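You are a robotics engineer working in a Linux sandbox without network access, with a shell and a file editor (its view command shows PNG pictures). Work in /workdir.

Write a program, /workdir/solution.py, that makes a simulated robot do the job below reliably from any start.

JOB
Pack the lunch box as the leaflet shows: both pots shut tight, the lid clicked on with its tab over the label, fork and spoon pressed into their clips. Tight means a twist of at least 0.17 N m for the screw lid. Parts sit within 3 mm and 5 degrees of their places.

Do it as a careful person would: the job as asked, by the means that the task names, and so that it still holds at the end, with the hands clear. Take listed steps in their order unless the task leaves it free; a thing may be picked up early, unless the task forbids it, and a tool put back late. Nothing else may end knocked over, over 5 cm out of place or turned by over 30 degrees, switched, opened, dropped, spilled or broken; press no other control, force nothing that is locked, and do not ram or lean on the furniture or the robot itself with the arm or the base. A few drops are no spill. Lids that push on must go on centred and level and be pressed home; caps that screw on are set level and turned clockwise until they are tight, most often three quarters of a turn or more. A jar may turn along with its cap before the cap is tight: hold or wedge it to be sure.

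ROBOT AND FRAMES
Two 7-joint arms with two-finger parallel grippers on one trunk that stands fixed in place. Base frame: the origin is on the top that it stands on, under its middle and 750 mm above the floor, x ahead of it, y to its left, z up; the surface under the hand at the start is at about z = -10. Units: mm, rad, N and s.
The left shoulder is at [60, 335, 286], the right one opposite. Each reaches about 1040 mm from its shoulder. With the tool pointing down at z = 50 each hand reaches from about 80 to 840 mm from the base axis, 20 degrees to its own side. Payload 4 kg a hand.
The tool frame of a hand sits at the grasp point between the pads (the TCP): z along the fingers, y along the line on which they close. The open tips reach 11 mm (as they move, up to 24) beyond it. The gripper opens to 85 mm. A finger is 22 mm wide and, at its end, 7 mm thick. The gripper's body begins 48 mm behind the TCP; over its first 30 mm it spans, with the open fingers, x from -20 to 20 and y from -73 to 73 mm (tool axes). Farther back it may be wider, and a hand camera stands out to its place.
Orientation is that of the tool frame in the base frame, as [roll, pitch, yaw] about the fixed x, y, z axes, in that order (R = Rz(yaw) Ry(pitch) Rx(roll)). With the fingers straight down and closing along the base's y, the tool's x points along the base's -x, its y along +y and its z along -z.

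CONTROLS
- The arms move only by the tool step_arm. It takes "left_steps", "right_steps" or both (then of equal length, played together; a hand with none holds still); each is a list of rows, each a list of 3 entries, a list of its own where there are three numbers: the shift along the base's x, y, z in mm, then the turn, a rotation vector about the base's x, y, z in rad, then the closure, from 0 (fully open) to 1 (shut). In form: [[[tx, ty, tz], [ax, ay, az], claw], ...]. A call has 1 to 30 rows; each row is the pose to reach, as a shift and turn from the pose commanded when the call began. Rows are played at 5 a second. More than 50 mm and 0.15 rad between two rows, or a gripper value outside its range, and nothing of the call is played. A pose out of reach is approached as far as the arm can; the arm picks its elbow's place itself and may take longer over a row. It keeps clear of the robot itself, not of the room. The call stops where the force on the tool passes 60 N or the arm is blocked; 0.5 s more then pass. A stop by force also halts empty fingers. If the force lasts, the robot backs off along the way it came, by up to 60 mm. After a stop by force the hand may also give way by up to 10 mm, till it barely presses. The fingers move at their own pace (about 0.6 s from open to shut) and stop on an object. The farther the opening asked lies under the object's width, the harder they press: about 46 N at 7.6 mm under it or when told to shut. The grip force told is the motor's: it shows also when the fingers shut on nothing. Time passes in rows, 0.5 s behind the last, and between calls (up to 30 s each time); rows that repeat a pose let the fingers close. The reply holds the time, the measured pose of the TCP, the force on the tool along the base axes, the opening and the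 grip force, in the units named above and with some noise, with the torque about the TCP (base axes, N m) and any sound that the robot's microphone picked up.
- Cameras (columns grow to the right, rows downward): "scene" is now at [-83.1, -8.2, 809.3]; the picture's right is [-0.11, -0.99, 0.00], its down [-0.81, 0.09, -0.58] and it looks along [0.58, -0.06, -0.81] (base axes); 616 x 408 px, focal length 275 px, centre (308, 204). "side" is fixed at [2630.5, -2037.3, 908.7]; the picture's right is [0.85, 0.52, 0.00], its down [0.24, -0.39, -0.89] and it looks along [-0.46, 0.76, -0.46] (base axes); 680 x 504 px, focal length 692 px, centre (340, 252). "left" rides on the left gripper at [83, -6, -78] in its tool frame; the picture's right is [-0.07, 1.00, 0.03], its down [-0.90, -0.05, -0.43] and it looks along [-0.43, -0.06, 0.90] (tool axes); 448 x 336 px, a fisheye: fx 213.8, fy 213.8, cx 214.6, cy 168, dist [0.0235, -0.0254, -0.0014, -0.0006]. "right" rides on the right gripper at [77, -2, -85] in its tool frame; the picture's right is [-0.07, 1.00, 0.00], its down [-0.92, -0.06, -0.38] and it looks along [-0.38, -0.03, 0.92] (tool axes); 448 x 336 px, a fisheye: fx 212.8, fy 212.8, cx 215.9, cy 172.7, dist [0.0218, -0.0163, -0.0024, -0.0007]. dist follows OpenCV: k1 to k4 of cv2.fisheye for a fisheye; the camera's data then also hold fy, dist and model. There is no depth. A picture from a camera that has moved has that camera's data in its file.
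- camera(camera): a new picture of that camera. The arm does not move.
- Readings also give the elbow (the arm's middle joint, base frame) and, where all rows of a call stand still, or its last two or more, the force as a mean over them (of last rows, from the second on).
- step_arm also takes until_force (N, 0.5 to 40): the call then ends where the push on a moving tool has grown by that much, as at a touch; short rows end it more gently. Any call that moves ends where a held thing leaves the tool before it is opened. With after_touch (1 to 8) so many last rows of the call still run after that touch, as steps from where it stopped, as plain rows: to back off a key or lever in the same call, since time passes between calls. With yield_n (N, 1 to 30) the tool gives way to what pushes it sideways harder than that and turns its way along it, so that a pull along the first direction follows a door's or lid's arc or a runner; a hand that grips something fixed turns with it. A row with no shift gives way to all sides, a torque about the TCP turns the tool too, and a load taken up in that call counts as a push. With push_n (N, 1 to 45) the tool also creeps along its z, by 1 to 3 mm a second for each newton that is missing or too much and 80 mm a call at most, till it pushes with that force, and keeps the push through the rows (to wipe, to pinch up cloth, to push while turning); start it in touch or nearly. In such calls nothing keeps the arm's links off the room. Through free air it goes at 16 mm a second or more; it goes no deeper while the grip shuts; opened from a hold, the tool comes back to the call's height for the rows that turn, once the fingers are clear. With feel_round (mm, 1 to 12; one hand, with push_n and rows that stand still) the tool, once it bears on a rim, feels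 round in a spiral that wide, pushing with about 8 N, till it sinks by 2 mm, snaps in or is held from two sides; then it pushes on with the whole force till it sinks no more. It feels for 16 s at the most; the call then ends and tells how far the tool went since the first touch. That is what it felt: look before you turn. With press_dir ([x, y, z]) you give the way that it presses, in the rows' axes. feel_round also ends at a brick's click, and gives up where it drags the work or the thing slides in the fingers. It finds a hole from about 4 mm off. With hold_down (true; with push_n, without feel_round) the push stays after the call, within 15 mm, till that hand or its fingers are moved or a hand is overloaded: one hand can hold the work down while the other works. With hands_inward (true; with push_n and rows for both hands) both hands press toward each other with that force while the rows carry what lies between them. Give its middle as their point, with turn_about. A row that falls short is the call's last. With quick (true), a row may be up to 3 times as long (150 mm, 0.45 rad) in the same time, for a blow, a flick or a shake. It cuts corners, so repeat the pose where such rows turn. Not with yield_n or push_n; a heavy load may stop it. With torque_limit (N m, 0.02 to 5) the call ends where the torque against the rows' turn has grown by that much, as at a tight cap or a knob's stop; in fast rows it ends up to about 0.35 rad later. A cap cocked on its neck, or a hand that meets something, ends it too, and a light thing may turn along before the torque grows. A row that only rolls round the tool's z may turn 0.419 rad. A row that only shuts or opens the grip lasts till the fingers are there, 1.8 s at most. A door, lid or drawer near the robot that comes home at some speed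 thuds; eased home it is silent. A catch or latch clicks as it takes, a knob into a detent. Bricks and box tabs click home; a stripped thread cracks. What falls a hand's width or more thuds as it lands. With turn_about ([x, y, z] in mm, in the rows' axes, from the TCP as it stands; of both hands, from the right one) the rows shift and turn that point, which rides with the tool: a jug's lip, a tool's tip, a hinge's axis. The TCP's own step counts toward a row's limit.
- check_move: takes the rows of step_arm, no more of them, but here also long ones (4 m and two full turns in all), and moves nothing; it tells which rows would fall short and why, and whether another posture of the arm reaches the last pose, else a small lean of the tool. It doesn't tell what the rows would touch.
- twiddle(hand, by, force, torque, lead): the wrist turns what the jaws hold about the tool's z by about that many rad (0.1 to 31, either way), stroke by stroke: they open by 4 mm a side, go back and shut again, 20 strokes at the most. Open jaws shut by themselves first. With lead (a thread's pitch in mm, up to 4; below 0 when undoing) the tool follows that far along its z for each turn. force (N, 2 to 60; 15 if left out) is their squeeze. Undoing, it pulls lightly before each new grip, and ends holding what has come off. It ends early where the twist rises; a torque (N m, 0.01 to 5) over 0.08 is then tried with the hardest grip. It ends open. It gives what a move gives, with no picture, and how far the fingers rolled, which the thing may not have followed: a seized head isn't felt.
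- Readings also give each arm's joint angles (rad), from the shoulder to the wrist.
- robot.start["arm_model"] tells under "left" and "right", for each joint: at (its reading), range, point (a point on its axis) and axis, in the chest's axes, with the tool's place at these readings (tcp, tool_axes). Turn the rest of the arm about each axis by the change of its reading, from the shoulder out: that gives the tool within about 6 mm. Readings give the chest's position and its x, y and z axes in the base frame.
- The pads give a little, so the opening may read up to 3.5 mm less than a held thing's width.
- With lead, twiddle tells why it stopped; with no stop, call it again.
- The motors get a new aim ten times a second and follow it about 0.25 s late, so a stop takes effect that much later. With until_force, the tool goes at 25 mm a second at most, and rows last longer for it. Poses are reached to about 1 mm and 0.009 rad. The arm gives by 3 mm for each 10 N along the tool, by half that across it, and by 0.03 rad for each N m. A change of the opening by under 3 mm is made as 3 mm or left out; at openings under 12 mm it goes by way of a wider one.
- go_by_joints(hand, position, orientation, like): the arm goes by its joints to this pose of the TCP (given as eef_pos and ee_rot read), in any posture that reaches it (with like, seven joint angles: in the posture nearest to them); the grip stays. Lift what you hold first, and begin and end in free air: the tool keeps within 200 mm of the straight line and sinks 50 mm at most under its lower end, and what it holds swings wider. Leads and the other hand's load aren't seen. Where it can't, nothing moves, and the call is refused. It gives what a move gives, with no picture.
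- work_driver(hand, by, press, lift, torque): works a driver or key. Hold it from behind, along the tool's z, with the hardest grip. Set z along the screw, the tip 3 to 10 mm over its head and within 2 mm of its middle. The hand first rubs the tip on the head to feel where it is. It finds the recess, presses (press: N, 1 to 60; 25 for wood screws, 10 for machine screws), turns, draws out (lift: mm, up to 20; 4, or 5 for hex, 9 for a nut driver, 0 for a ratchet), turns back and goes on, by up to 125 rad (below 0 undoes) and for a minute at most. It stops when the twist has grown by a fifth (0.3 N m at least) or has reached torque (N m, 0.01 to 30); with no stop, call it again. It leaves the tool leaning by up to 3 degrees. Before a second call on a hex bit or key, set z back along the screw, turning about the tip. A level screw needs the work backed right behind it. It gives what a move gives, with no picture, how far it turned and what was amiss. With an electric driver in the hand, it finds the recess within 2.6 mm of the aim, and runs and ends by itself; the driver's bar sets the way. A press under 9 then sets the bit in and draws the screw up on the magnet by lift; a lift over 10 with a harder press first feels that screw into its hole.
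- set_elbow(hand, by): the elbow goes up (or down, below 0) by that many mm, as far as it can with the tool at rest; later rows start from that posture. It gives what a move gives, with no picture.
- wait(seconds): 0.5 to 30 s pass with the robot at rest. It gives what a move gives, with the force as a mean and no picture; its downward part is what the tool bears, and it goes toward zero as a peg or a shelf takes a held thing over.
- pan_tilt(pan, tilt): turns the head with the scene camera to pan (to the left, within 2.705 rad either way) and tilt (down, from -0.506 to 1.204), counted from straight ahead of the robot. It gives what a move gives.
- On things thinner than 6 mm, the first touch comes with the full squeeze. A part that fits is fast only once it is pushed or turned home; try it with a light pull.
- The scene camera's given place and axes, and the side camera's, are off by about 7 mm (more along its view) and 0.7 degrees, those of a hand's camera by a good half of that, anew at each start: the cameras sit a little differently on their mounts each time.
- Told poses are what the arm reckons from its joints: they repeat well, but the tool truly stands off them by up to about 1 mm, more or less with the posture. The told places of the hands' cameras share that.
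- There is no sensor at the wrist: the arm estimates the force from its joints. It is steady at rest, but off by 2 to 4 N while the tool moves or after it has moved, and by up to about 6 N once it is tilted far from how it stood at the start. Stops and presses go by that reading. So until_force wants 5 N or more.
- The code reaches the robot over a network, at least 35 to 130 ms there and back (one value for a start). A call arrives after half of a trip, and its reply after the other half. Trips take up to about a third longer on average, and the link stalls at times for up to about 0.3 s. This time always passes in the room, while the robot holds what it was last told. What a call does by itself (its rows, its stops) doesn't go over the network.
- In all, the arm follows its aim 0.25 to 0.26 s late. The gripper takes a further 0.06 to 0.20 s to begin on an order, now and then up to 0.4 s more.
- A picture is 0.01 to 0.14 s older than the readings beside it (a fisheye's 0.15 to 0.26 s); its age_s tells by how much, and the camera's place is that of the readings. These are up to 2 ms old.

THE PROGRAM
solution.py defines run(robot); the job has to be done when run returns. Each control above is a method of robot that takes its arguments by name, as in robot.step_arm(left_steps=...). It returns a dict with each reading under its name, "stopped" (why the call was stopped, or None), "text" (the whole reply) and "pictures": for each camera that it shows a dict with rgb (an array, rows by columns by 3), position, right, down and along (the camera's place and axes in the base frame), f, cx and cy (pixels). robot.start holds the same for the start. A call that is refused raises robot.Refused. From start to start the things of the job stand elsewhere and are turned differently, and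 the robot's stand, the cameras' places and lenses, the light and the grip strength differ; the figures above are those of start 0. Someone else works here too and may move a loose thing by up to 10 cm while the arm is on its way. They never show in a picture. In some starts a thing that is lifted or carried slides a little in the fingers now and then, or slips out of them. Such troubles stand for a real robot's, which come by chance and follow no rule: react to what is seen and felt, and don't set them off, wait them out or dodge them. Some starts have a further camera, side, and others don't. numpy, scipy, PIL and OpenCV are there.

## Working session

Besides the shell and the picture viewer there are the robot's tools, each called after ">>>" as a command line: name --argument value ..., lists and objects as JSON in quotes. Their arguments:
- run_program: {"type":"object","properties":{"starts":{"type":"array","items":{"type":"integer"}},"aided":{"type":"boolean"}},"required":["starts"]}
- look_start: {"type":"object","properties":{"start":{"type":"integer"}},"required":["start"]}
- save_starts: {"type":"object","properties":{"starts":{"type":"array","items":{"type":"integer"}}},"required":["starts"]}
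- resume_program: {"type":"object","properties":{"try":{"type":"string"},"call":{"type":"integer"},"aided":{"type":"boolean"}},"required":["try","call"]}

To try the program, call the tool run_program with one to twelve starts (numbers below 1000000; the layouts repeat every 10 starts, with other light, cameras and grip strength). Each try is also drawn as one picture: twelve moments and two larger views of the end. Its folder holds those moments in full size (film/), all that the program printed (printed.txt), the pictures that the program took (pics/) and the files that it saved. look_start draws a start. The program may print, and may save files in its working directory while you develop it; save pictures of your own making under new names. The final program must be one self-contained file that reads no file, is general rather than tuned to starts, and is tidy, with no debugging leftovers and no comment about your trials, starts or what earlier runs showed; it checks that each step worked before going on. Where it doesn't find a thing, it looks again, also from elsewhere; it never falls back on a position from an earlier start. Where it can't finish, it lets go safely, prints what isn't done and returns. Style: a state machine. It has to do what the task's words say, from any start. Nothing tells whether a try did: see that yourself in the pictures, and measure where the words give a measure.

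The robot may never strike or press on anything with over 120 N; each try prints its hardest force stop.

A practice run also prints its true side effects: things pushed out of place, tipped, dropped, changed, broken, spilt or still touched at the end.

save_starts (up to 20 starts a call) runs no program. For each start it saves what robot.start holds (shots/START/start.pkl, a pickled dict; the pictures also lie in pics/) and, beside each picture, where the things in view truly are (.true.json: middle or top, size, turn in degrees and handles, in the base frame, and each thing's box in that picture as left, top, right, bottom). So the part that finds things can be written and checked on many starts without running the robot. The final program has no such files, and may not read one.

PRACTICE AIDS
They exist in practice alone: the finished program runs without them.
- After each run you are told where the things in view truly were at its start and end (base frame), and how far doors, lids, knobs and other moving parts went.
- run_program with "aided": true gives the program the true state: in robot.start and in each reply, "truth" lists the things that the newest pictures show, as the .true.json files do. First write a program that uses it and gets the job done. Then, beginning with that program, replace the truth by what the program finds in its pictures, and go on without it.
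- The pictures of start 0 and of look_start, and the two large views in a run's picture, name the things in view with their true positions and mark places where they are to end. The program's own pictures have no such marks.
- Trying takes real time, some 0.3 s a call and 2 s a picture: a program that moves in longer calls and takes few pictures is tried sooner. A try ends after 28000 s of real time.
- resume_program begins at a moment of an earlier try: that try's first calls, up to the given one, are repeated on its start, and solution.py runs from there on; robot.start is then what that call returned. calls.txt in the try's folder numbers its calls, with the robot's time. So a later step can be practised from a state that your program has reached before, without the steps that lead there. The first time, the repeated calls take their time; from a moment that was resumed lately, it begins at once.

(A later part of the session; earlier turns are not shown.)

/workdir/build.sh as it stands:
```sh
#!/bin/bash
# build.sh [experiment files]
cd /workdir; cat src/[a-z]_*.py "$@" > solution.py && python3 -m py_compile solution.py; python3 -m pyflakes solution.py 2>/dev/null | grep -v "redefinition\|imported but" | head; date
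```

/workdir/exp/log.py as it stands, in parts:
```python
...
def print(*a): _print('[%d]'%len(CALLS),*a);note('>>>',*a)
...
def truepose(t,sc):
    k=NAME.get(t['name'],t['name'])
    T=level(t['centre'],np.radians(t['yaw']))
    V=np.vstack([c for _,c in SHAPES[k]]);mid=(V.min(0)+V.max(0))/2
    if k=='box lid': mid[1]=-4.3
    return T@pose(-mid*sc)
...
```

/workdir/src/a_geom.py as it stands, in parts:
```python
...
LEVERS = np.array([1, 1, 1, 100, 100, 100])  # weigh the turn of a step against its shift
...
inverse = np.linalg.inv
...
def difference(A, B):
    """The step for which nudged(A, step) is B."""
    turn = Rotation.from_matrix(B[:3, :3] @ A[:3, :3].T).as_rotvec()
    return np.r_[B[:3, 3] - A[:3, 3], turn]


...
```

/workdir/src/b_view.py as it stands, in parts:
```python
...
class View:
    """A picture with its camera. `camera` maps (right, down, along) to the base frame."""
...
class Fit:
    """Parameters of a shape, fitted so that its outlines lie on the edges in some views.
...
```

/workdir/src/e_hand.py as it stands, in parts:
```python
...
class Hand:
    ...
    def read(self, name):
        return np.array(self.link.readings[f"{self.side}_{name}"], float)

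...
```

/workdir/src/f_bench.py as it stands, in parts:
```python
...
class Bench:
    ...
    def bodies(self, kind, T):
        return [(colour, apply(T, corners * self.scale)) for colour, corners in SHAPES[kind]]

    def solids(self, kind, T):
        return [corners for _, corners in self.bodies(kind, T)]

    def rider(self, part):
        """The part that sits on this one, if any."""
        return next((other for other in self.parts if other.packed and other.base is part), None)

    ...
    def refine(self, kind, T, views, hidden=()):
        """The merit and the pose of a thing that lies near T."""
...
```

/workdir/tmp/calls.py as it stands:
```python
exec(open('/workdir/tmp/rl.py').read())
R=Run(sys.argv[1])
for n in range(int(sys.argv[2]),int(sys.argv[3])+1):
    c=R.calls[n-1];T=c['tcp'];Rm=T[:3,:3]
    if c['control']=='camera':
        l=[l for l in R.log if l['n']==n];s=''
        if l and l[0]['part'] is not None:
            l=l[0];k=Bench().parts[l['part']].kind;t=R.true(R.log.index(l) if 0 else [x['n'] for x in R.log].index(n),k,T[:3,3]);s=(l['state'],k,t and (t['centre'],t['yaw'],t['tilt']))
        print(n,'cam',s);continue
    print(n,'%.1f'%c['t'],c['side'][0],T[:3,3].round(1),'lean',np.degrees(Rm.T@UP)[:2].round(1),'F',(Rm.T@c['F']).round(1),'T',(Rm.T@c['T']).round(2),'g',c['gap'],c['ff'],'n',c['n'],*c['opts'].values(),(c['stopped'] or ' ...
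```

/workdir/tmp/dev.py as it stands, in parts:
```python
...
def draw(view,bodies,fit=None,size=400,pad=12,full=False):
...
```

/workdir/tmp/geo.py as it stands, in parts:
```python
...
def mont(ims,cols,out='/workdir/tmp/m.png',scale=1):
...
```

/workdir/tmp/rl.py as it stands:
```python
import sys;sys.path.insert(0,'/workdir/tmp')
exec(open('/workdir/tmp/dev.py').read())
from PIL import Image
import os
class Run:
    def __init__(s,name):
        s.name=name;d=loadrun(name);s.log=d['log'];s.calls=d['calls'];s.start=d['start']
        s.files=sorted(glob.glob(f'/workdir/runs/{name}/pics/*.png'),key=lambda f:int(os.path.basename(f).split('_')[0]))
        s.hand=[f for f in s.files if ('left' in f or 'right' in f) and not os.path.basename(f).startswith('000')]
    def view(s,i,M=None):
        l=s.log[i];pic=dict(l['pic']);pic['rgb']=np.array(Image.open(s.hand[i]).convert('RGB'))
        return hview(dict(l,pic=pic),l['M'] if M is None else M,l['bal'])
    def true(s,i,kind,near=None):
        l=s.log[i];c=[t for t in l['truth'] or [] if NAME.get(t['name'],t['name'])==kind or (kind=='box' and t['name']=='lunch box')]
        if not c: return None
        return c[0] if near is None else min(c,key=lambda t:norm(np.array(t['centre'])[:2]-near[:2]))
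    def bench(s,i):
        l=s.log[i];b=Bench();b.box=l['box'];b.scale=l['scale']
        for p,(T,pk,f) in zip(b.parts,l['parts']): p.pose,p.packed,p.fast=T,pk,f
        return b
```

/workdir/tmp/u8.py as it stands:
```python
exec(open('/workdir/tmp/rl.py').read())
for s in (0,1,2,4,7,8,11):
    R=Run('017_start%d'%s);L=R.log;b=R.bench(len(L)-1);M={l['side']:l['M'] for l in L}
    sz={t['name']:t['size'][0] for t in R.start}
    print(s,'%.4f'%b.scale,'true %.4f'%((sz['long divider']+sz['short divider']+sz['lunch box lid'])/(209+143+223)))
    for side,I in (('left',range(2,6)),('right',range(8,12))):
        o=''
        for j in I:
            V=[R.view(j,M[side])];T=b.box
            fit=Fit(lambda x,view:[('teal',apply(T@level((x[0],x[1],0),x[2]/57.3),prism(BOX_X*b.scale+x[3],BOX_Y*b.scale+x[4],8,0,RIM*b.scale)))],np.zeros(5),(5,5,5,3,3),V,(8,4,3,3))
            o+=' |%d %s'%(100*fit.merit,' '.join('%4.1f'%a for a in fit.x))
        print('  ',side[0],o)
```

```bash
cd /workdir && cut -c1-200 runs/018_start5/trace.txt; sed -i "s/for s in (0,1,2,4,7,8,11):/for s in sys.argv[1:]:/; s/Run('017_start%d'%s)/Run(s)/; s/b=R.bench(len(L)-1)/b=R.bench(12)/" tmp/u8.py; python tmp/u8.py 018_start5; python - <<'EOF'
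exec(open('/workdir/tmp/rl.py').read())
R=Run('018_start5')
for c in R.calls[:2]: print(c['control'],c['side'],c['t'],c['q'],c['extra'])
for l in R.log[:12]: print(l['n'],(difference(R.calls[l['n']-2]['tcp'],l['tcp'])*LEVERS).round(1),(inverse(l['tcp'])@View(dict(l['pic'],rgb=np.zeros((20,20,3)))).told)[:3,3])
EOF
```

```text
   4   15.6 find_box left 
  20   48.7    touch left 8.96
  40   85.6    touch right 8.76
  41   87.0 calibrate m 95 94 95 94 [444.85   2.73   4.97] 1.0236801575506163 [(array([ 1.45, -0.62,  0.54, -0.16, -0.17,  0.57]), array([0.98, 1.  , 1.02])), (array([-5.03,  0.48,  7.16,  0.25, -0.02
  44   92.2 find_label right 
  63  128.9 take_stock []
  63  128.9 == LOCATE long divider
  68  157.2 locate left m 94 0 true-est [ 0.7  0.2 -0.6] yaw 0.1 tilt 0 gap 85.1 0.0 w -0.5
  79  167.9 grasp left m 99 true-est [ 0.7  0.2 -0.6] yaw 0.1 tilt 0 gap 2.9 45.3 w -0.5
  82  171.9    in hand 0.91 [-0.3  0.1 -0.5  0.   0.5  0.1] 0.97 [ 0.6  0.6  1.3  0.  -0.5  0.2] true-est [0.2 0.8 0.1] yaw 0.2 tilt 0 gap 2.9
  83  173.4 carry left m 90 97 100
  91  185.2    met at 0.3 [-0. -0.]
  92  186.2 seat -> RELEASE d [-0.15 -0.1   0.21] push 8.6 w -0.7 yaw 180
 101  198.2 check left m 92 98 lon[-0.  -0.1]0.1 true-est [0.1 0.3 0.7] yaw -0.3 tilt 0
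 103  203.3 >>> Not done: short divider, short divider, raisin pot, dip pot, screw lid, snap lid, baking cup, baking cup, quiche, quiche, ice pack, clementine, box lid, fork, spoon
 103  203.3 finish left 
018_start5 1.0237 true 1.0191
   l  |100  0.3  0.1  0.2 -0.3 -0.0 |100 -0.2 -0.3  0.1 -0.2  0.1 |97 -0.1  0.3  0.0  0.3 -0.4 |86  0.2  0.0  0.0 -0.3 -0.0
   r  |99 -0.1  0.0 -0.0  0.0  0.1 |86  0.1 -0.1 -0.0 -0.1 -0.1 |92 -0.1  0.4  0.0  0.0 -0.7 |100  0.4 -0.0  0.1  0.3  0.1
go_by_joints left 7.2 [-0.2   0.55  0.24  1.19 -0.12  1.42  0.09] []
go_by_joints left 14.4 [-0.2   0.55  0.24  1.2  -0.12  1.42  0.09] []
6 [0. 0. 0. 0. 0. 0.] [ 77.93  -2.13 -81.79]
8 [0. 0. 0. 0. 0. 0.] [ 78.35  -1.96 -82.11]
10 [0. 0. 0. 0. 0. 0.] [ 78.4   -1.74 -81.36]
12 [0. 0. 0. 0. 0. 0.] [ 78.18  -1.95 -81.3 ]
14 [0. 0. 0. 0. 0. 0.] [ 78.16  -1.73 -82.1 ]
16 [0. 0. 0. 0. 0. 0.] [ 78.53  -1.95 -81.65]
25 [0. 0. 0. 0. 0. 0.] [ 84.4    4.78 -81.16]
27 [0. 0. 0. 0. 0. 0.] [ 84.55   4.2  -81.18]
29 [0. 0. 0. 0. 0. 0.] [ 84.51   4.11 -80.75]
31 [0. 0. 0. 0. 0. 0.] [ 83.87   4.47 -81.11]
33 [0. 0. 0. 0. 0. 0.] [ 84.48   5.   -80.93]
35 [0. 0. 0. 0. 0. 0.] [ 84.3    4.35 -81.35]
```

```bash
cd /workdir && sed -i 's/^RIM, FLOOR, WALL = .*/RIM, FLOOR, WALL = 51.0, 3.8, 2.3/; s/^BOX_X, BOX_Y = .*/BOX_X, BOX_Y = 107.9, 74.8/' src/c_kinds.py && ./build.sh exp/log.py
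```

```text
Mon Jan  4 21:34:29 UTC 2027
```

>>> run_program --starts '[0,1,2,4,5,7,8,9]' --aided true

```text
start 0: the program ran to its end; ended at 1317 s after 875 calls; force stops 0; side effects: none; picture: runs/019_start0/film.png
truly, at the start (base frame, mm): long divider middle [362.0, -115.0, 21.0], turned -71.0 degrees; short divider middle [607.0, -220.0, 21.0], turned 76.0 degrees; short divider middle [596.0, -10.0, 21.0], turned -85.0 degrees; dip pot middle [364.0, 30.0, 19.0], turned 94.0 degrees; raisin pot middle [422.0, 194.0, 19.0], turned -100.0 degrees; baking cup middle [517.0, 42.0, 13.0], turned 94.0 degrees; mini quiche middle [580.0, 109.0, 15.0], turned -102.0 degrees; baking cup middle [511.0, 125.0, 13.0], turned 94.0 degrees; mini quiche middle [368.0, 102.0, 15.0], turned -149.0 degrees; clementine middle [483.0, 206.0, 21.0], turned 29.0 degrees; ice pack middle [349.0, 205.0, 14.0], turned -12.0 degrees; snap lid middle [422.0, 49.0, 7.0], turned -153.0 degrees; screw lid middle [438.0, 110.0, 7.0], turned 60.0 degrees; lunch box lid middle [460.0, -374.0, 16.0], turned -86.0 degrees; lunch fork middle [574.0, -384.0, 13.0], turned -76.0 degrees; lunch spoon middle [628.0, -373.0, 13.0], turned 94.0 degrees
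truly, at the end (base frame, mm): long divider middle [488.0, -132.0, 24.0], turned -86.0 degrees; short divider middle [485.0, -97.0, 24.0], turned 4.0 degrees; short divider middle [490.0, -167.0, 24.0], turned -176.0 degrees; dip pot middle [456.0, -205.0, 23.0], turned 95.0 degrees; raisin pot middle [529.0, -199.0, 23.0], turned -77.0 degrees; baking cup middle [452.0, -134.0, 16.0], turned 113.0 degrees; mini quiche middle [525.0, -129.0, 21.0], turned -176.0 degrees; baking cup middle [525.0, -130.0, 16.0], turned 18.0 degrees; mini quiche middle [453.0, -133.0, 21.0], turned 121.0 degrees; clementine middle [448.0, -63.0, 25.0], turned -92.0 degrees; ice pack middle [519.0, -59.0, 18.0], turned 94.0 degrees; snap lid middle [456.0, -205.0, 38.0], turned -123.0 degrees; screw lid middle [529.0, -199.0, 38.0], turned -105.0 degrees; lunch box lid middle [492.0, -131.0, 60.0], turned 94.0 degrees; lunch fork middle [532.0, -130.0, 65.0], turned 94.0 degrees; lunch spoon middle [445.0, -137.0, 65.0], turned 94.0 degrees
[875] The lunch box is packed.

start 1: the program ran to its end; ended at 426 s after 236 calls; force stops 0; side effects: none; picture: runs/019_start1/film.png
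truly, at the start (base frame, mm): long divider middle [314.0, -135.0, 26.0], turned -54.0 degrees; short divider middle [583.0, -63.0, 26.0], turned -68.0 degrees; short divider middle [479.0, 80.0, 26.0], turned -54.0 degrees; dip pot middle [161.0, 144.0, 25.0], turned 31.0 degrees; raisin pot middle [184.0, 85.0, 25.0], turned 28.0 degrees; baking cup middle [370.0, 102.0, 18.0], turned 126.0 degrees; mini quiche middle [227.0, 186.0, 20.0], turned 112.0 degrees; baking cup middle [320.0, 171.0, 18.0], turned 126.0 degrees; mini quiche middle [270.0, 228.0, 20.0], turned 17.0 degrees; clementine middle [245.0, -6.0, 26.0], turned 142.0 degrees; ice pack middle [393.0, 197.0, 19.0], turned 163.0 degrees; snap lid middle [246.0, 125.0, 13.0], turned -72.0 degrees; screw lid middle [292.0, 52.0, 13.0], turned 145.0 degrees; lunch box lid middle [546.0, -304.0, 21.0], turned -69.0 degrees; lunch fork middle [640.0, -204.0, 18.0], turned 122.0 degrees; lunch spoon middle [687.0, -196.0, 18.0], turned 126.0 degrees
truly, at the end (base frame, mm): long divider middle [433.0, -65.0, 30.0], turned -54.0 degrees; short divider middle [412.0, -37.0, 30.0], turned -144.0 degrees; short divider middle [454.0, -94.0, 30.0], turned 36.0 degrees; dip pot middle [161.0, 144.0, 25.0], turned 31.0 degrees; raisin pot middle [505.0, -101.0, 28.0], turned 43.0 degrees; baking cup middle [370.0, 102.0, 18.0], turned 126.0 degrees; mini quiche middle [227.0, 186.0, 20.0], turned 112.0 degrees; baking cup middle [320.0, 171.0, 18.0], turned 126.0 degrees; mini quiche middle [270.0, 228.0, 20.0], turned 17.0 degrees; clementine middle [245.0, -6.0, 26.0], turned 142.0 degrees; ice pack middle [393.0, 197.0, 19.0], turned 163.0 degrees; snap lid middle [246.0, 125.0, 13.0], turned -72.0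 degrees; screw lid middle [292.0, 52.0, 13.0], turned 145.0 degrees; lunch box lid middle [546.0, -304.0, 21.0], turned -69.0 degrees; lunch fork middle [640.0, -204.0, 18.0], turned 122.0 degrees; lunch spoon middle [687.0, -196.0, 18.0], turned 126.0 degrees
[218] Not in sight: dip pot
[235] Not in sight: dip pot
[236] Not done: dip pot, screw lid, snap lid, baking cup, baking cup, quiche, quiche, ice pack, clementine, box lid, fork, spoon

start 2: the program ran to its end; ended at 1366 s after 923 calls; force stops 0; side effects: none; picture: runs/019_start2/film.png
truly, at the start (base frame, mm): long divider middle [341.0, -109.0, 22.0], turned -71.0 degrees; short divider middle [592.0, -179.0, 22.0], turned 114.0 degrees; short divider middle [578.0, -9.0, 22.0], turned 118.0 degrees; dip pot middle [311.0, 111.0, 21.0], turned -128.0 degrees; raisin pot middle [321.0, 51.0, 21.0], turned -65.0 degrees; baking cup middle [496.0, 61.0, 14.0], turned 95.0 degrees; mini quiche middle [566.0, 134.0, 16.0], turned 3.0 degrees; baking cup middle [488.0, 145.0, 14.0], turned 95.0 degrees; mini quiche middle [302.0, 204.0, 16.0], turned -97.0 degrees; clementine middle [458.0, 246.0, 23.0], turned -159.0 degrees; ice pack middle [392.0, 232.0, 16.0], turned -60.0 degrees; snap lid middle [401.0, 39.0, 9.0], turned 89.0 degrees; screw lid middle [399.0, 124.0, 9.0], turned 136.0 degrees; lunch box lid middle [450.0, -381.0, 18.0], turned -94.0 degrees; lunch fork middle [569.0, -360.0, 14.0], turned -85.0 degrees; lunch spoon middle [609.0, -347.0, 15.0], turned 84.0 degrees
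truly, at the end (base frame, mm): long divider middle [467.0, -112.0, 26.0], turned -85.0 degrees; short divider middle [470.0, -147.0, 26.0], turned -175.0 degrees; short divider middle [464.0, -77.0, 26.0], turned 5.0 degrees; dip pot middle [436.0, -187.0, 25.0], turned -128.0 degrees; raisin pot middle [510.0, -181.0, 25.0], turned -109.0 degrees; baking cup middle [431.0, -115.0, 18.0], turned 107.0 degrees; mini quiche middle [503.0, -109.0, 23.0], turned -73.0 degrees; baking cup middle [503.0, -109.0, 18.0], turned 101.0 degrees; mini quiche middle [431.0, -115.0, 23.0], turned -112.0 degrees; clementine middle [425.0, -44.0, 27.0], turned -100.0 degrees; ice pack middle [498.0, -38.0, 19.0], turned -85.0 degrees; snap lid middle [436.0, -187.0, 40.0], turned -31.0 degrees; screw lid middle [510.0, -181.0, 40.0], turned -175.0 degrees; lunch box lid middle [471.0, -111.0, 62.0], turned 95.0 degrees; lunch fork middle [511.0, -109.0, 68.0], turned 94.0 degrees; lunch spoon middle [423.0, -117.0, 68.0], turned 95.0 degrees
[577] CARRY: the quiche has slipped from the fingers
[923] The lunch box is packed.

start 4: the program ran to its end; ended at 1112 s after 645 calls; force stops 0; side effects: none; picture: runs/019_start4/film.png
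truly, at the start (base frame, mm): long divider middle [338.0, -110.0, 23.0], turned -79.0 degrees; short divider middle [590.0, -157.0, 23.0], turned 66.0 degrees; short divider middle [577.0, 19.0, 23.0], turned 78.0 degrees; dip pot middle [302.0, 222.0, 21.0], turned -1.0 degrees; raisin pot middle [316.0, 160.0, 21.0], turned 21.0 degrees; baking cup middle [491.0, 91.0, 14.0], turned 98.0 degrees; mini quiche middle [409.0, 247.0, 16.0], turned 137.0 degrees; baking cup middle [480.0, 175.0, 14.0], turned 98.0 degrees; mini quiche middle [469.0, 259.0, 16.0], turned 179.0 degrees; clementine middle [327.0, 92.0, 23.0], turned -62.0 degrees; ice pack middle [553.0, 169.0, 16.0], turned -121.0 degrees; snap lid middle [407.0, 176.0, 9.0], turned -25.0 degrees; screw lid middle [425.0, 71.0, 9.0], turned 131.0 degrees; lunch box lid middle [453.0, -332.0, 18.0], turned -87.0 degrees; lunch fork middle [572.0, -330.0, 15.0], turned -89.0 degrees; lunch spoon middle [629.0, -323.0, 15.0], turned 98.0 degrees
truly, at the end (base frame, mm): long divider middle [466.0, -86.0, 27.0], turned -83.0 degrees; short divider middle [462.0, -50.0, 27.0], turned -173.0 degrees; short divider middle [471.0, -121.0, 27.0], turned 7.0 degrees; dip pot middle [439.0, -162.0, 25.0], turned -104.0 degrees; raisin pot middle [512.0, -151.0, 25.0], turned 52.0 degrees; baking cup middle [430.0, -90.0, 18.0], turned 169.0 degrees; mini quiche middle [501.0, -80.0, 23.0], turned -163.0 degrees; baking cup middle [502.0, -81.0, 18.0], turned -5.0 degrees; mini quiche middle [469.0, 259.0, 16.0], turned 179.0 degrees; clementine middle [327.0, 92.0, 23.0], turned -62.0 degrees; ice pack middle [553.0, 169.0, 16.0], turned -121.0 degrees; snap lid middle [439.0, -162.0, 40.0], turned 64.0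 degrees; screw lid middle [512.0, -151.0, 40.0], turned 180.0 degrees; lunch box lid middle [453.0, -332.0, 18.0], turned -87.0 degrees; lunch fork middle [572.0, -330.0, 15.0], turned -89.0 degrees; lunch spoon middle [629.0, -323.0, 15.0], turned 98.0 degrees
[180] GRASP: the fingers met something on their way down to the raisin pot
[608] CARRY: the quiche has slipped from the fingers
[626] Not in sight: quiche
[643] Not in sight: quiche
[645] Not done: baking cup, quiche, quiche, ice pack, clementine, box lid, fork, spoon

start 5: the program ran to its end; ended at 445 s after 292 calls; force stops 0; side effects: none; picture: runs/019_start5/film.png
truly, at the start (base frame, mm): long divider middle [327.0, -14.0, 25.0], turned -82.0 degrees; short divider middle [582.0, -90.0, 25.0], turned -59.0 degrees; short divider middle [570.0, 102.0, 25.0], turned -78.0 degrees; dip pot middle [424.0, 354.0, 23.0], turned 171.0 degrees; raisin pot middle [363.0, 317.0, 23.0], turned 3.0 degrees; baking cup middle [468.0, 180.0, 16.0], turned 98.0 degrees; mini quiche middle [300.0, 311.0, 18.0], turned 127.0 degrees; baking cup middle [456.0, 264.0, 16.0], turned 98.0 degrees; mini quiche middle [312.0, 137.0, 18.0], turned -159.0 degrees; clementine middle [308.0, 227.0, 25.0], turned -172.0 degrees; ice pack middle [529.0, 264.0, 18.0], turned 5.0 degrees; snap lid middle [382.0, 243.0, 11.0], turned 167.0 degrees; screw lid middle [403.0, 163.0, 11.0], turned -8.0 degrees; lunch box lid middle [439.0, -279.0, 20.0], turned -80.0 degrees; lunch fork middle [568.0, -249.0, 16.0], turned -70.0 degrees; lunch spoon middle [605.0, -246.0, 17.0], turned 102.0 degrees
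truly, at the end (base frame, mm): long divider middle [443.0, 2.0, 29.0], turned -83.0 degrees; short divider middle [439.0, 38.0, 29.0], turned 7.0 degrees; short divider middle [447.0, -34.0, 29.0], turned 7.0 degrees; dip pot middle [424.0, 354.0, 23.0], turned 171.0 degrees; raisin pot middle [487.0, -66.0, 27.0], turned -27.0 degrees; baking cup middle [468.0, 180.0, 16.0], turned 98.0 degrees; mini quiche middle [300.0, 311.0, 18.0], turned 127.0 degrees; baking cup middle [456.0, 264.0, 16.0], turned 98.0 degrees; mini quiche middle [312.0, 137.0, 18.0], turned -159.0 degrees; clementine middle [308.0, 227.0, 25.0], turned -172.0 degrees; ice pack middle [529.0, 264.0, 18.0], turned 5.0 degrees; snap lid middle [382.0, 243.0, 11.0], turned 167.0 degrees; screw lid middle [403.0, 163.0, 11.0], turned -8.0 degrees; lunch box lid middle [439.0, -279.0, 20.0], turned -80.0 degrees; lunch fork middle [568.0, -249.0, 16.0], turned -70.0 degrees; lunch spoon middle [605.0, -246.0, 17.0], turned 102.0 degrees
[292] Not done: dip pot, screw lid, snap lid, baking cup, baking cup, quiche, quiche, ice pack, clementine, box lid, fork, spoon

start 7: the program ran to its end; ended at 1127 s after 722 calls; force stops 0; side effects: lb dip broken; picture: runs/019_start7/film.png
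truly, at the start (base frame, mm): long divider middle [332.0, -60.0, 25.0], turned -86.0 degrees; short divider middle [600.0, -119.0, 25.0], turned -73.0 degrees; short divider middle [584.0, 47.0, 25.0], turned -58.0 degrees; dip pot middle [354.0, 110.0, 24.0], turned 37.0 degrees; raisin pot middle [459.0, 330.0, 24.0], turned 132.0 degrees; baking cup middle [493.0, 146.0, 17.0], turned 96.0 degrees; mini quiche middle [571.0, 245.0, 19.0], turned -143.0 degrees; baking cup middle [484.0, 232.0, 17.0], turned 96.0 degrees; mini quiche middle [319.0, 308.0, 19.0], turned 173.0 degrees; clementine middle [319.0, 234.0, 26.0], turned -167.0 degrees; ice pack middle [397.0, 321.0, 18.0], turned 103.0 degrees; snap lid middle [428.0, 133.0, 11.0], turned 33.0 degrees; screw lid middle [417.0, 201.0, 11.0], turned 175.0 degrees; lunch box lid middle [446.0, -287.0, 20.0], turned 86.0 degrees; lunch fork middle [582.0, -279.0, 17.0], turned -83.0 degrees; lunch spoon middle [620.0, -280.0, 17.0], turned 96.0 degrees
truly, at the end (base frame, mm): long divider middle [461.0, -32.0, 29.0], turned -83.0 degrees; short divider middle [466.0, -67.0, 29.0], turned -173.0 degrees; short divider middle [457.0, 4.0, 29.0], turned 7.0 degrees; dip pot middle [435.0, -109.0, 27.0], turned 23.0 degrees; raisin pot middle [508.0, -100.0, 27.0], turned 168.0 degrees; baking cup middle [424.0, -36.0, 20.0], turned 86.0 degrees; mini quiche middle [500.0, -27.0, 26.0], turned -82.0 degrees; baking cup middle [499.0, -26.0, 20.0], turned -26.0 degrees; mini quiche middle [424.0, -36.0, 26.0], turned 172.0 degrees; clementine middle [319.0, 234.0, 26.0], turned -167.0 degrees; ice pack middle [397.0, 321.0, 18.0], turned 103.0 degrees; snap lid middle [435.0, -109.0, 43.0], turned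 50.0 degrees; screw lid middle [508.0, -100.0, 43.0], turned -168.0 degrees; lunch box lid middle [446.0, -287.0, 20.0], turned 86.0 degrees; lunch fork middle [582.0, -279.0, 17.0], turned -83.0 degrees; lunch spoon middle [620.0, -280.0, 17.0], turned 96.0 degrees
[684] The short divider is not at its place.
[703] Not in sight: short divider
[720] Not in sight: short divider
[722] Not done: short divider, ice pack, clementine, box lid, fork, spoon

start 8: the program ran to its end; ended at 1068 s after 675 calls; force stops 0; side effects: none; picture: runs/019_start8/film.png
truly, at the start (base frame, mm): long divider middle [322.0, -49.0, 26.0], turned 96.0 degrees; short divider middle [571.0, -62.0, 26.0], turned 111.0 degrees; short divider middle [560.0, 112.0, 26.0], turned -58.0 degrees; dip pot middle [309.0, 207.0, 24.0], turned -26.0 degrees; raisin pot middle [367.0, 339.0, 24.0], turned 178.0 degrees; baking cup middle [473.0, 166.0, 17.0], turned 98.0 degrees; mini quiche middle [306.0, 142.0, 19.0], turned 104.0 degrees; baking cup middle [461.0, 251.0, 17.0], turned 98.0 degrees; mini quiche middle [547.0, 263.0, 19.0], turned 153.0 degrees; clementine middle [315.0, 297.0, 26.0], turned 167.0 degrees; ice pack middle [445.0, 342.0, 19.0], turned -15.0 degrees; snap lid middle [409.0, 150.0, 12.0], turned -44.0 degrees; screw lid middle [372.0, 240.0, 12.0], turned -3.0 degrees; lunch box lid middle [437.0, -263.0, 21.0], turned -86.0 degrees; lunch fork middle [567.0, -257.0, 18.0], turned 98.0 degrees; lunch spoon middle [618.0, -266.0, 18.0], turned 112.0 degrees
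truly, at the end (base frame, mm): long divider middle [447.0, -12.0, 30.0], turned 97.0 degrees; short divider middle [452.0, -48.0, 30.0], turned 8.0 degrees; short divider middle [443.0, 24.0, 30.0], turned 7.0 degrees; dip pot middle [421.0, -89.0, 28.0], turned -42.0 degrees; raisin pot middle [493.0, -79.0, 28.0], turned -146.0 degrees; baking cup middle [484.0, -7.0, 21.0], turned 54.0 degrees; mini quiche middle [411.0, -19.0, 26.0], turned 89.0 degrees; baking cup middle [411.0, -18.0, 21.0], turned -22.0 degrees; mini quiche middle [485.0, -8.0, 26.0], turned 123.0 degrees; clementine middle [316.0, 297.0, 26.0], turned 167.0 degrees; ice pack middle [445.0, 342.0, 19.0], turned -15.0 degrees; snap lid middle [421.0, -89.0, 43.0], turned -134.0 degrees; screw lid middle [493.0, -79.0, 43.0], turned 1.0 degrees; lunch box lid middle [437.0, -263.0, 21.0], turned -86.0 degrees; lunch fork middle [567.0, -257.0, 18.0], turned 98.0 degrees; lunch spoon middle [618.0, -266.0, 18.0], turned 112.0 degrees
[182] GRASP: the fingers met something on their way down to the raisin pot
[497] CARRY: the baking cup has slipped from the fingers
[675] The baking cup is not at its place.
[675] ValueError: matmul: Input operand 0 does not have enough dimensions (has 0, gufunc core with signature (n?,k),(k,m?)->(n?,m?) requires 1)

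start 9: the program ran to its end; ended at 1239 s after 817 calls; force stops 0; side effects: none; picture: runs/019_start9/film.png
truly, at the start (base frame, mm): long divider middle [323.0, -18.0, 27.0], turned -102.0 degrees; short divider middle [531.0, -156.0, 27.0], turned 50.0 degrees; short divider middle [574.0, -2.0, 27.0], turned 83.0 degrees; dip pot middle [373.0, 119.0, 26.0], turned -29.0 degrees; raisin pot middle [479.0, 296.0, 26.0], turned 83.0 degrees; baking cup middle [516.0, 101.0, 19.0], turned 78.0 degrees; mini quiche middle [383.0, 201.0, 21.0], turned -67.0 degrees; baking cup middle [533.0, 182.0, 19.0], turned 78.0 degrees; mini quiche middle [535.0, 254.0, 21.0], turned 73.0 degrees; clementine middle [407.0, 280.0, 28.0], turned 75.0 degrees; ice pack middle [599.0, 153.0, 20.0], turned 165.0 degrees; snap lid middle [469.0, 206.0, 14.0], turned 100.0 degrees; screw lid middle [442.0, 98.0, 14.0], turned 104.0 degrees; lunch box lid middle [343.0, -280.0, 22.0], turned -112.0 degrees; lunch fork middle [457.0, -317.0, 19.0], turned -102.0 degrees; lunch spoon middle [507.0, -314.0, 20.0], turned 69.0 degrees
truly, at the end (base frame, mm): long divider middle [433.0, -56.0, 31.0], turned -103.0 degrees; short divider middle [441.0, -22.0, 31.0], turned -13.0 degrees; dip pot middle [383.0, -117.0, 29.0], turned 30.0 degrees; raisin pot middle [453.0, -134.0, 29.0], turned 102.0 degrees; baking cup middle [396.0, -49.0, 23.0], turned 133.0 degrees; mini quiche middle [398.0, -49.0, 28.0], turned -80.0 degrees; baking cup middle [468.0, -64.0, 23.0], turned -24.0 degrees; mini quiche middle [468.0, -65.0, 28.0], turned -63.0 degrees; clementine middle [413.0, 20.0, 31.0], turned -61.0 degrees; ice pack middle [484.0, 4.0, 24.0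], turned 77.0 degrees; snap lid middle [383.0, -116.0, 45.0], turned 56.0 degrees; screw lid middle [453.0, -134.0, 44.0], turned -89.0 degrees; lunch box lid middle [437.0, -57.0, 66.0], turned 77.0 degrees; lunch fork middle [475.0, -68.0, 72.0], turned 77.0 degrees; lunch spoon middle [390.0, -49.0, 72.0], turned 77.0 degrees
[416] SNAP: the snap lid has not snapped in and stands 2.3 mm high
[817] The lunch box is packed.
```

View /workdir/runs/019_start0/film.png

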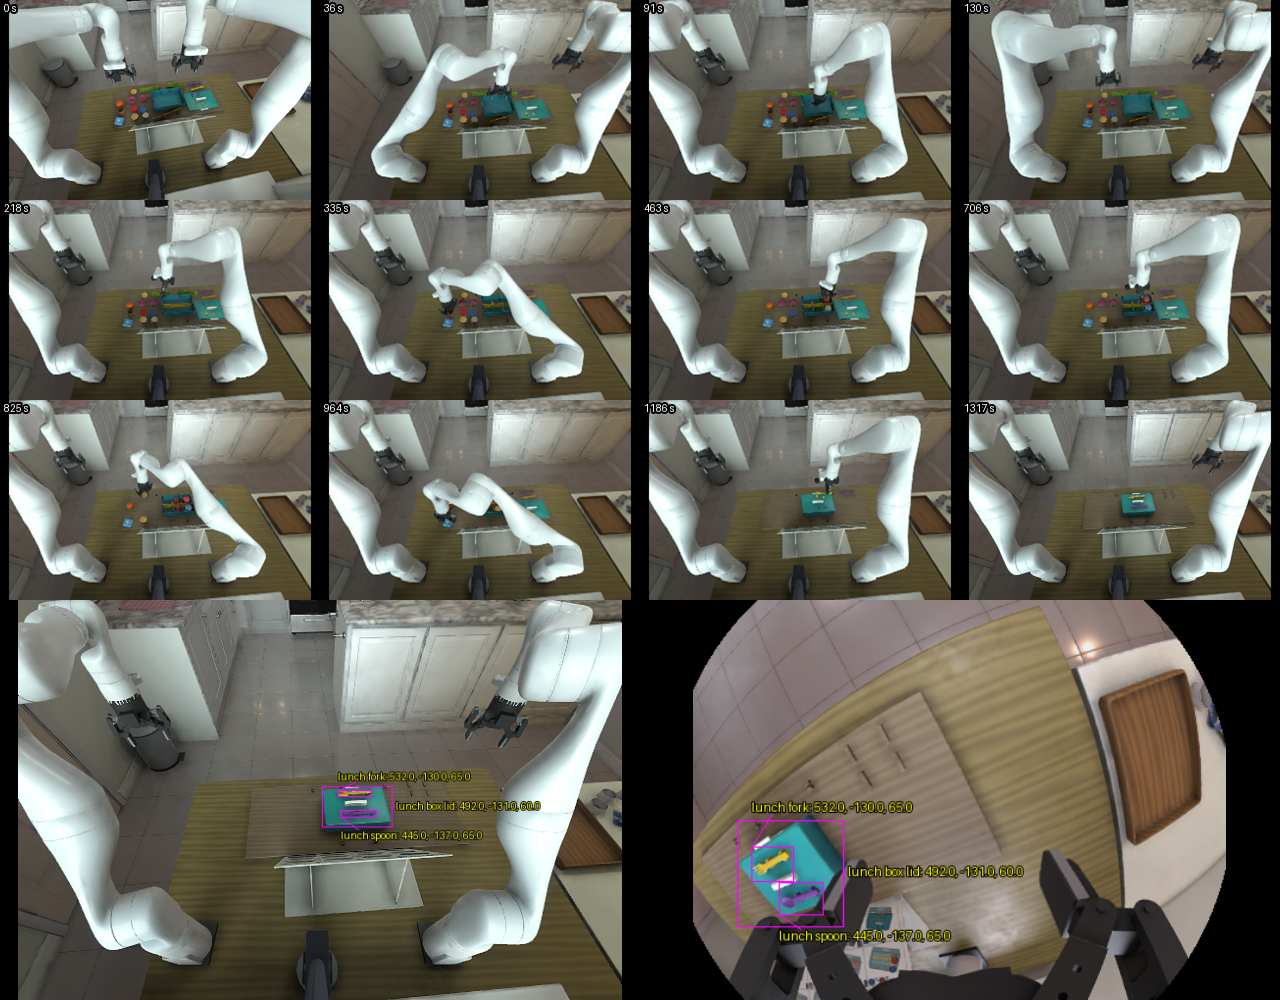

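```bash
cd /workdir; for s in 0 2 4 7 8 9; do echo "-- $s"; awk '/== /{p=($0~/dip pot|snap lid/)} p' runs/019_start$s/trace.txt | grep -v "locate\|carry\|check\|in hand [0-9]" | cut -c1-5,12-140; done
```

```text
-- 0
 209  == LOCATE dip pot
 221  grasp right m 61 true-est [-0.9 -0.4  0.1] yaw 0.0 tilt 0 gap 40.5 26.5 w -0.0
 232  seat -> RELEASE d [-0.75 -0.18  0.1 ] push -0.6 w 0.6 yaw -45
 368  == LOCATE snap lid
 383  grasp right m 80 true-est [-0.6 -1.2 -0. ] yaw 0.0 tilt 0 gap 47.5 46.0 w -0.5
 390     met at 1.6 [-0.  0.]
 392  seat -> RELEASE d [ 0.08 -0.22  1.27] push 11.6 w 0.6 yaw -45
 401  == SNAP snap lid
 412     !  heard: snap
 412     excess 0.49 push 33.1 [ 0.3   0.12 -0.1 ]
 413  snap right m 100 75
 419  == NUDGE snap lid
 430  nudge right m 100 92
-- 2
 202  == LOCATE dip pot
 217  grasp right m 72 true-est [-0.7  0.6 -1.2] yaw 0.0 tilt 0 gap 39.2 23.9 w -0.2
 229  seat -> RELEASE d [-0.5   0.53  0.15] push 0.8 w 0.5 yaw -45
 387  == LOCATE snap lid
 403  grasp right m 69 true-est [ 0.4 -0.1 -1.5] yaw 0.0 tilt 0 gap 48.4 50.6 w 0.6
 415     met at 7.4 [ 0. -0.]
 419  seat -> RELEASE d [0.12 0.01 1.03] push 12.1 w -1.1 yaw -135
 428  == NUDGE snap lid
 439  nudge right m 100 98
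 445  == SNAP snap lid
 457     !  heard: snap
 457     excess 0.58 push 25.3 [-0.1   0.07  0.08]
 458     ! stopped in row 5 (right hand): the held thing left the tool; the commanded pose is now the measured one 
 459  snap right m 100 100
-- 4
 233  == LOCATE dip pot
 248  grasp right m 57 true-est [-0.1 -0.1 -0.4] yaw 0.0 tilt 0 gap 39.3 20.8 w 0.0
 255  seat -> RELEASE d [-0.43  0.46  1.03] push -0.3 w -1.1 yaw -135
 433  == LOCATE snap lid
 444  grasp right m 63 true-est [ 0.7  0.3 -0.8] yaw 0.0 tilt 0 gap 48.7 47.8 w -0.1
 447     in hand SLID 0.54 [-2.4  0.1  1.7  0.   0.8  0. ] 0.89 [ 3.3 -0.2 -1.1  0.  -2.7 -0. ] true-est [ 1.2 -0.6 -1.5] yaw 0.0 tilt
 456     met at 7.7 [-0.2 -0. ]
 461  seat -> RELEASE d [-1.4  -0.76  2.42] push 11.2 w 2.1 yaw 45
 470  == SNAP snap lid
 481     !  heard: snap
 481     excess 0.22 push 32.6 [0.09 0.12 0.13]
 482  snap right m 82 75
-- 7
 209  == LOCATE dip pot
 225     !  heard: crack
 226  grasp right m 80 true-est [-0.1 -1.1 -1. ] yaw 0.0 tilt 0 gap 39.6 32.3 w 0.2
 238  seat -> RELEASE d [0.19 0.26 0.46] push 0.5 w 0.4 yaw -45
 280  == NUDGE dip pot
 291  nudge right m 85 57 57
 297  == NUDGE dip pot
 308  nudge right m 95 60
 314  == NUDGE dip pot
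 326  nudge right m 94 59 60
 454  == LOCATE snap lid
 467  grasp right m 61 true-est [-0.1 -0.  -0.6] yaw 0.0 tilt 0 gap 49.9 47.9 w -0.0
 479     met at 7.3 [ 0. -0.]
 483     !  heard: snap
 483  seat -> RELEASE d [-0.36 -0.25  0.18] push 10.6 w 0.6 yaw -30
 492  == NUDGE snap lid
 501  nudge right m 89 65
 507  == SNAP snap lid
 516     excess 1.17 push 6.0 [0.26 0.   0.16]
 517  snap right m 87 57 57
-- 8
 253  == LOCATE dip pot
 267  grasp right m 75 true-est [ 0.8 -0.5 -0.3] yaw 0.0 tilt 0 gap 39.1 23.8 w 0.0
 277  seat -> RELEASE d [0.31 0.31 1.19] push 0.3 w 0.3 yaw -45
 423  == LOCATE snap lid
 438  grasp right m 52 true-est [ 0.9 -0.5 -0.8] yaw 0.0 tilt 0 gap 49.0 40.9 w -0.0
 450     met at 1.8 [ 0. -0.]
 452  seat -> RELEASE d [ 0.13 -0.2   1.36] push 12.8 w -1.2 yaw -135
 461  == SNAP snap lid
 472     !  heard: snap
 472     excess 0.34 push 24.3 [ 0.06 -0.1   0.07]
 473  snap right m 77 62
-- 9
 210  == LOCATE dip pot
 220  grasp left m 60 true-est [ 1.6 -0.1 -0.7] yaw 0.0 tilt 0 gap 38.1 20.8 w 0.1
 231  seat -> RELEASE d [0.53 0.07 0.3 ] push -0.4 w 1.5 yaw -45
 371  == LOCATE snap lid
 386  grasp left m 62 true-est [ 1.1  0.8 -0.9] yaw 0.0 tilt 0 gap 48.0 43.2 w 0.1
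 398     met at 1.8 [0. 0.]
 400  seat -> RELEASE d [-0.21  0.45  1.41] push 10.6 w -0.1 yaw -135
 402     !  heard: snap
 409  == SNAP snap lid
 415     excess 2.27 push 4.7 [-0.02  0.01  0.32]
 416  >>> SNAP: the snap lid has not snapped in and stands 2.3 mm high
 416  recover left 
 434  take_stock [('snap lid', 'true-est [0.2 0.6 0.7] yaw 0.0 tilt 0')]
 434  == SNAP snap lid
 445     excess 1.90 push 7.1 [-0.05 -0.02  0.11]
 446  snap left m 100 96
```

```bash
cd /workdir && awk '$1>=190&&$1<=220' runs/019_start1/trace.txt | cut -c1-5,12-150;  awk '$1>=200' runs/019_start5/trace.txt | cut -c1-5,12-130 | head -12; python tmp/calls.py 019_start4 174 180 | sed 's/  */ /g;s/\[ /[/g' | cut -c1-190;  python tmp/calls.py 019_start8 178 182 | sed 's/  */ /g;s/\[ /[/g' | cut -c1-190
cat > tmp/u9.py <<'EOF'
exec(open('/workdir/tmp/rl.py').read())
ims=[]
for a in sys.argv[1:]:
    name,k,ns=a.split(':');R=Run(name)
    for n in ns.split(','):
        i=max(j for j,l in enumerate(R.log) if l['n']<=int(n));l=R.log[i];b=R.bench(i);v=R.view(i)
        p=b.parts[int(k)];t=R.true(i,p.kind,(p.pose if p.pose is not None else l['tcp'])[:3,3])
        if not t: ims.append(draw(v,[],full=True,size=330));continue
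        T=truepose(t,b.scale)[1];fs=[];_f=Fit.__init__
        def f(s,*a,**k): _f(s,*a,**k);fs.append(s)
        Fit.__init__=f;r=b.rider(p);m,T2=b.refine(p.kind,T,[v],b.solids(r.kind,r.pose) if r else []);Fit.__init__=_f
        print(name,l['n'],l['state'],p.kind,'%.2f'%m,(T2-T)[:3,3],t['tilt']);ims.append(draw(v,b.bodies(p.kind,T2),fs[-1],size=330,pad=25))
mont(ims,4)
EOF
python tmp/u9.py 019_start1:4:199,201 019_start5:4:216,222,228,234
```

```text
 197  check right m 94 99 82 81 80 sho[-0.   2.2]-0.1 sho[-0.2 -3.9]-0.1 rai[0.1 0.6] true-est [0.5 1.6 0.2] yaw 0.0 tilt 0
 197  == LOCATE dip pot
 201  locate right m 14 37 50 0 33 0 17 3  gap 84.7 0.1 w 0.1
 201  == TAKE_STOCK dip pot
 218  >>> Not in sight: dip pot
 218  take_stock [('dip pot', '')]
 207  seat -> RELEASE d [-0.54 -0.97  0.52] push 1.3 w 0.1 yaw -135
 216  check left m 92 99 79 74 74 sho[-0.1 -3.1]-0.3 rai[ 0.6 -0.7] true-est [0.4 0.8 0.3] yaw 0.0 tilt 0
 216  == LOCATE dip pot
 220  locate left m 70 true-est [-0.4  0.  -0.2] yaw 0.0 tilt 0 gap 85.1 0.1 w 0.0
 225  grasp left m 21 true-est [-0.4  0.  -0.2] yaw 0.0 tilt 0 gap 59.2 0.1 w 0.0
 225  == LOCATE dip pot
 230  locate left m 75 true-est [-0.3  0.2 -0.2] yaw 0.0 tilt 0 gap 85.1 0.1 w 0.0
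 236  grasp left m 14 true-est [-0.3  0.2 -0.2] yaw 0.0 tilt 0 gap 59.2 0.1 w 0.0
 236  == LOCATE dip pot
 241  locate left m 74 true-est [-0.4  0.3 -0.2] yaw 0.0 tilt 0 gap 85.1 0.1 w 0.0
 245  grasp left m 21 true-est [-0.4  0.3 -0.2] yaw 0.0 tilt 0 gap 59.2 0.0 w 0.0
 245  == LOCATE dip pot
174 cam ('check', 'short divider', ([471.0, -122.0, 27.0], 8.0, 0))
175 325.8 r [354.8 142.9 115.5] lean [-0.1 -0. ] F [-1.8 2.5 0.6] T [0.16 0.18 -0.2 ] g 84.8 0.0 n 7 
176 cam ('locate', 'raisin pot', ([316.0, 160.0, 21.0], 21.0, 0))
177 327.6 r [314. 160.7 114.5] lean [-0.1 0.1] F [-0.3 3.3 0.8] T [0.37 0.18 -0.12] g 84.8 0.1 n 3 
178 cam ('locate', 'raisin pot', ([316.0, 160.0, 21.0], 21.0, 0))
179 330.0 r [315.6 159.2 69.6] lean [-0.1 -0. ] F [0.4 2.7 1.1] T [0.34 -0.14 -0.27] g 58.8 0.1 n 5 
180 331.7 r [315.2 159.4 58.2] lean [0.3 -0.1] F [-0.2 1.8 -0.8] T [0.13 -0.01 -0.19] g 58.8 0.0 n 5 6 row 5 (right hand): the force on the tool changed 
178 312.7 l [366.2 338.8 72.3] lean [-0.5 -0.2] F [-0.4 1. 0.7] T [0.14 0.12 -0.04] g 60.4 0.0 n 5 
179 313.5 l [366.5 339.6 73. ] lean [0.3 -0.1] F [0.3 1.5 0.5] T [0.19 0.13 0.08] g 60.4 0.1 n 1 
180 314.4 l [366. 338.5 72.8] lean [0. -0.1] F [-0.5 0.6 0.8] T [0.06 0.28 0.07] g 60.4 0.1 n 1 
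181 315.2 l [365.5 339.8 72.4] lean [0. -0.1] F [0.3 1. 0.8] T [0.07 0.21 0.12] g 60.4 0.1 n 1 
182 316.8 l [367.3 338.8 61. ] lean [0.1 0.2] F [0.8 0.4 1.3] T [0.12 0.04 0.09] g 60.4 0.0 n 5 6 row 5 (left hand): the force on the tool changed 
019_start1 199 locate dip pot 0.15 [-4.78 -4.63  0.  ] 0
019_start1 201 locate dip pot 0.36 [-0.16  1.75  0.  ] 0
019_start5 216 check dip pot 0.00 [0. 0. 0.] 0
019_start5 220 locate dip pot 0.61 [0.45 0.04 0.  ] 0
019_start5 228 locate dip pot 0.77 [0.18 0.33 0.  ] 0
019_start5 230 locate dip pot 0.70 [0.58 0.03 0.  ] 0
```

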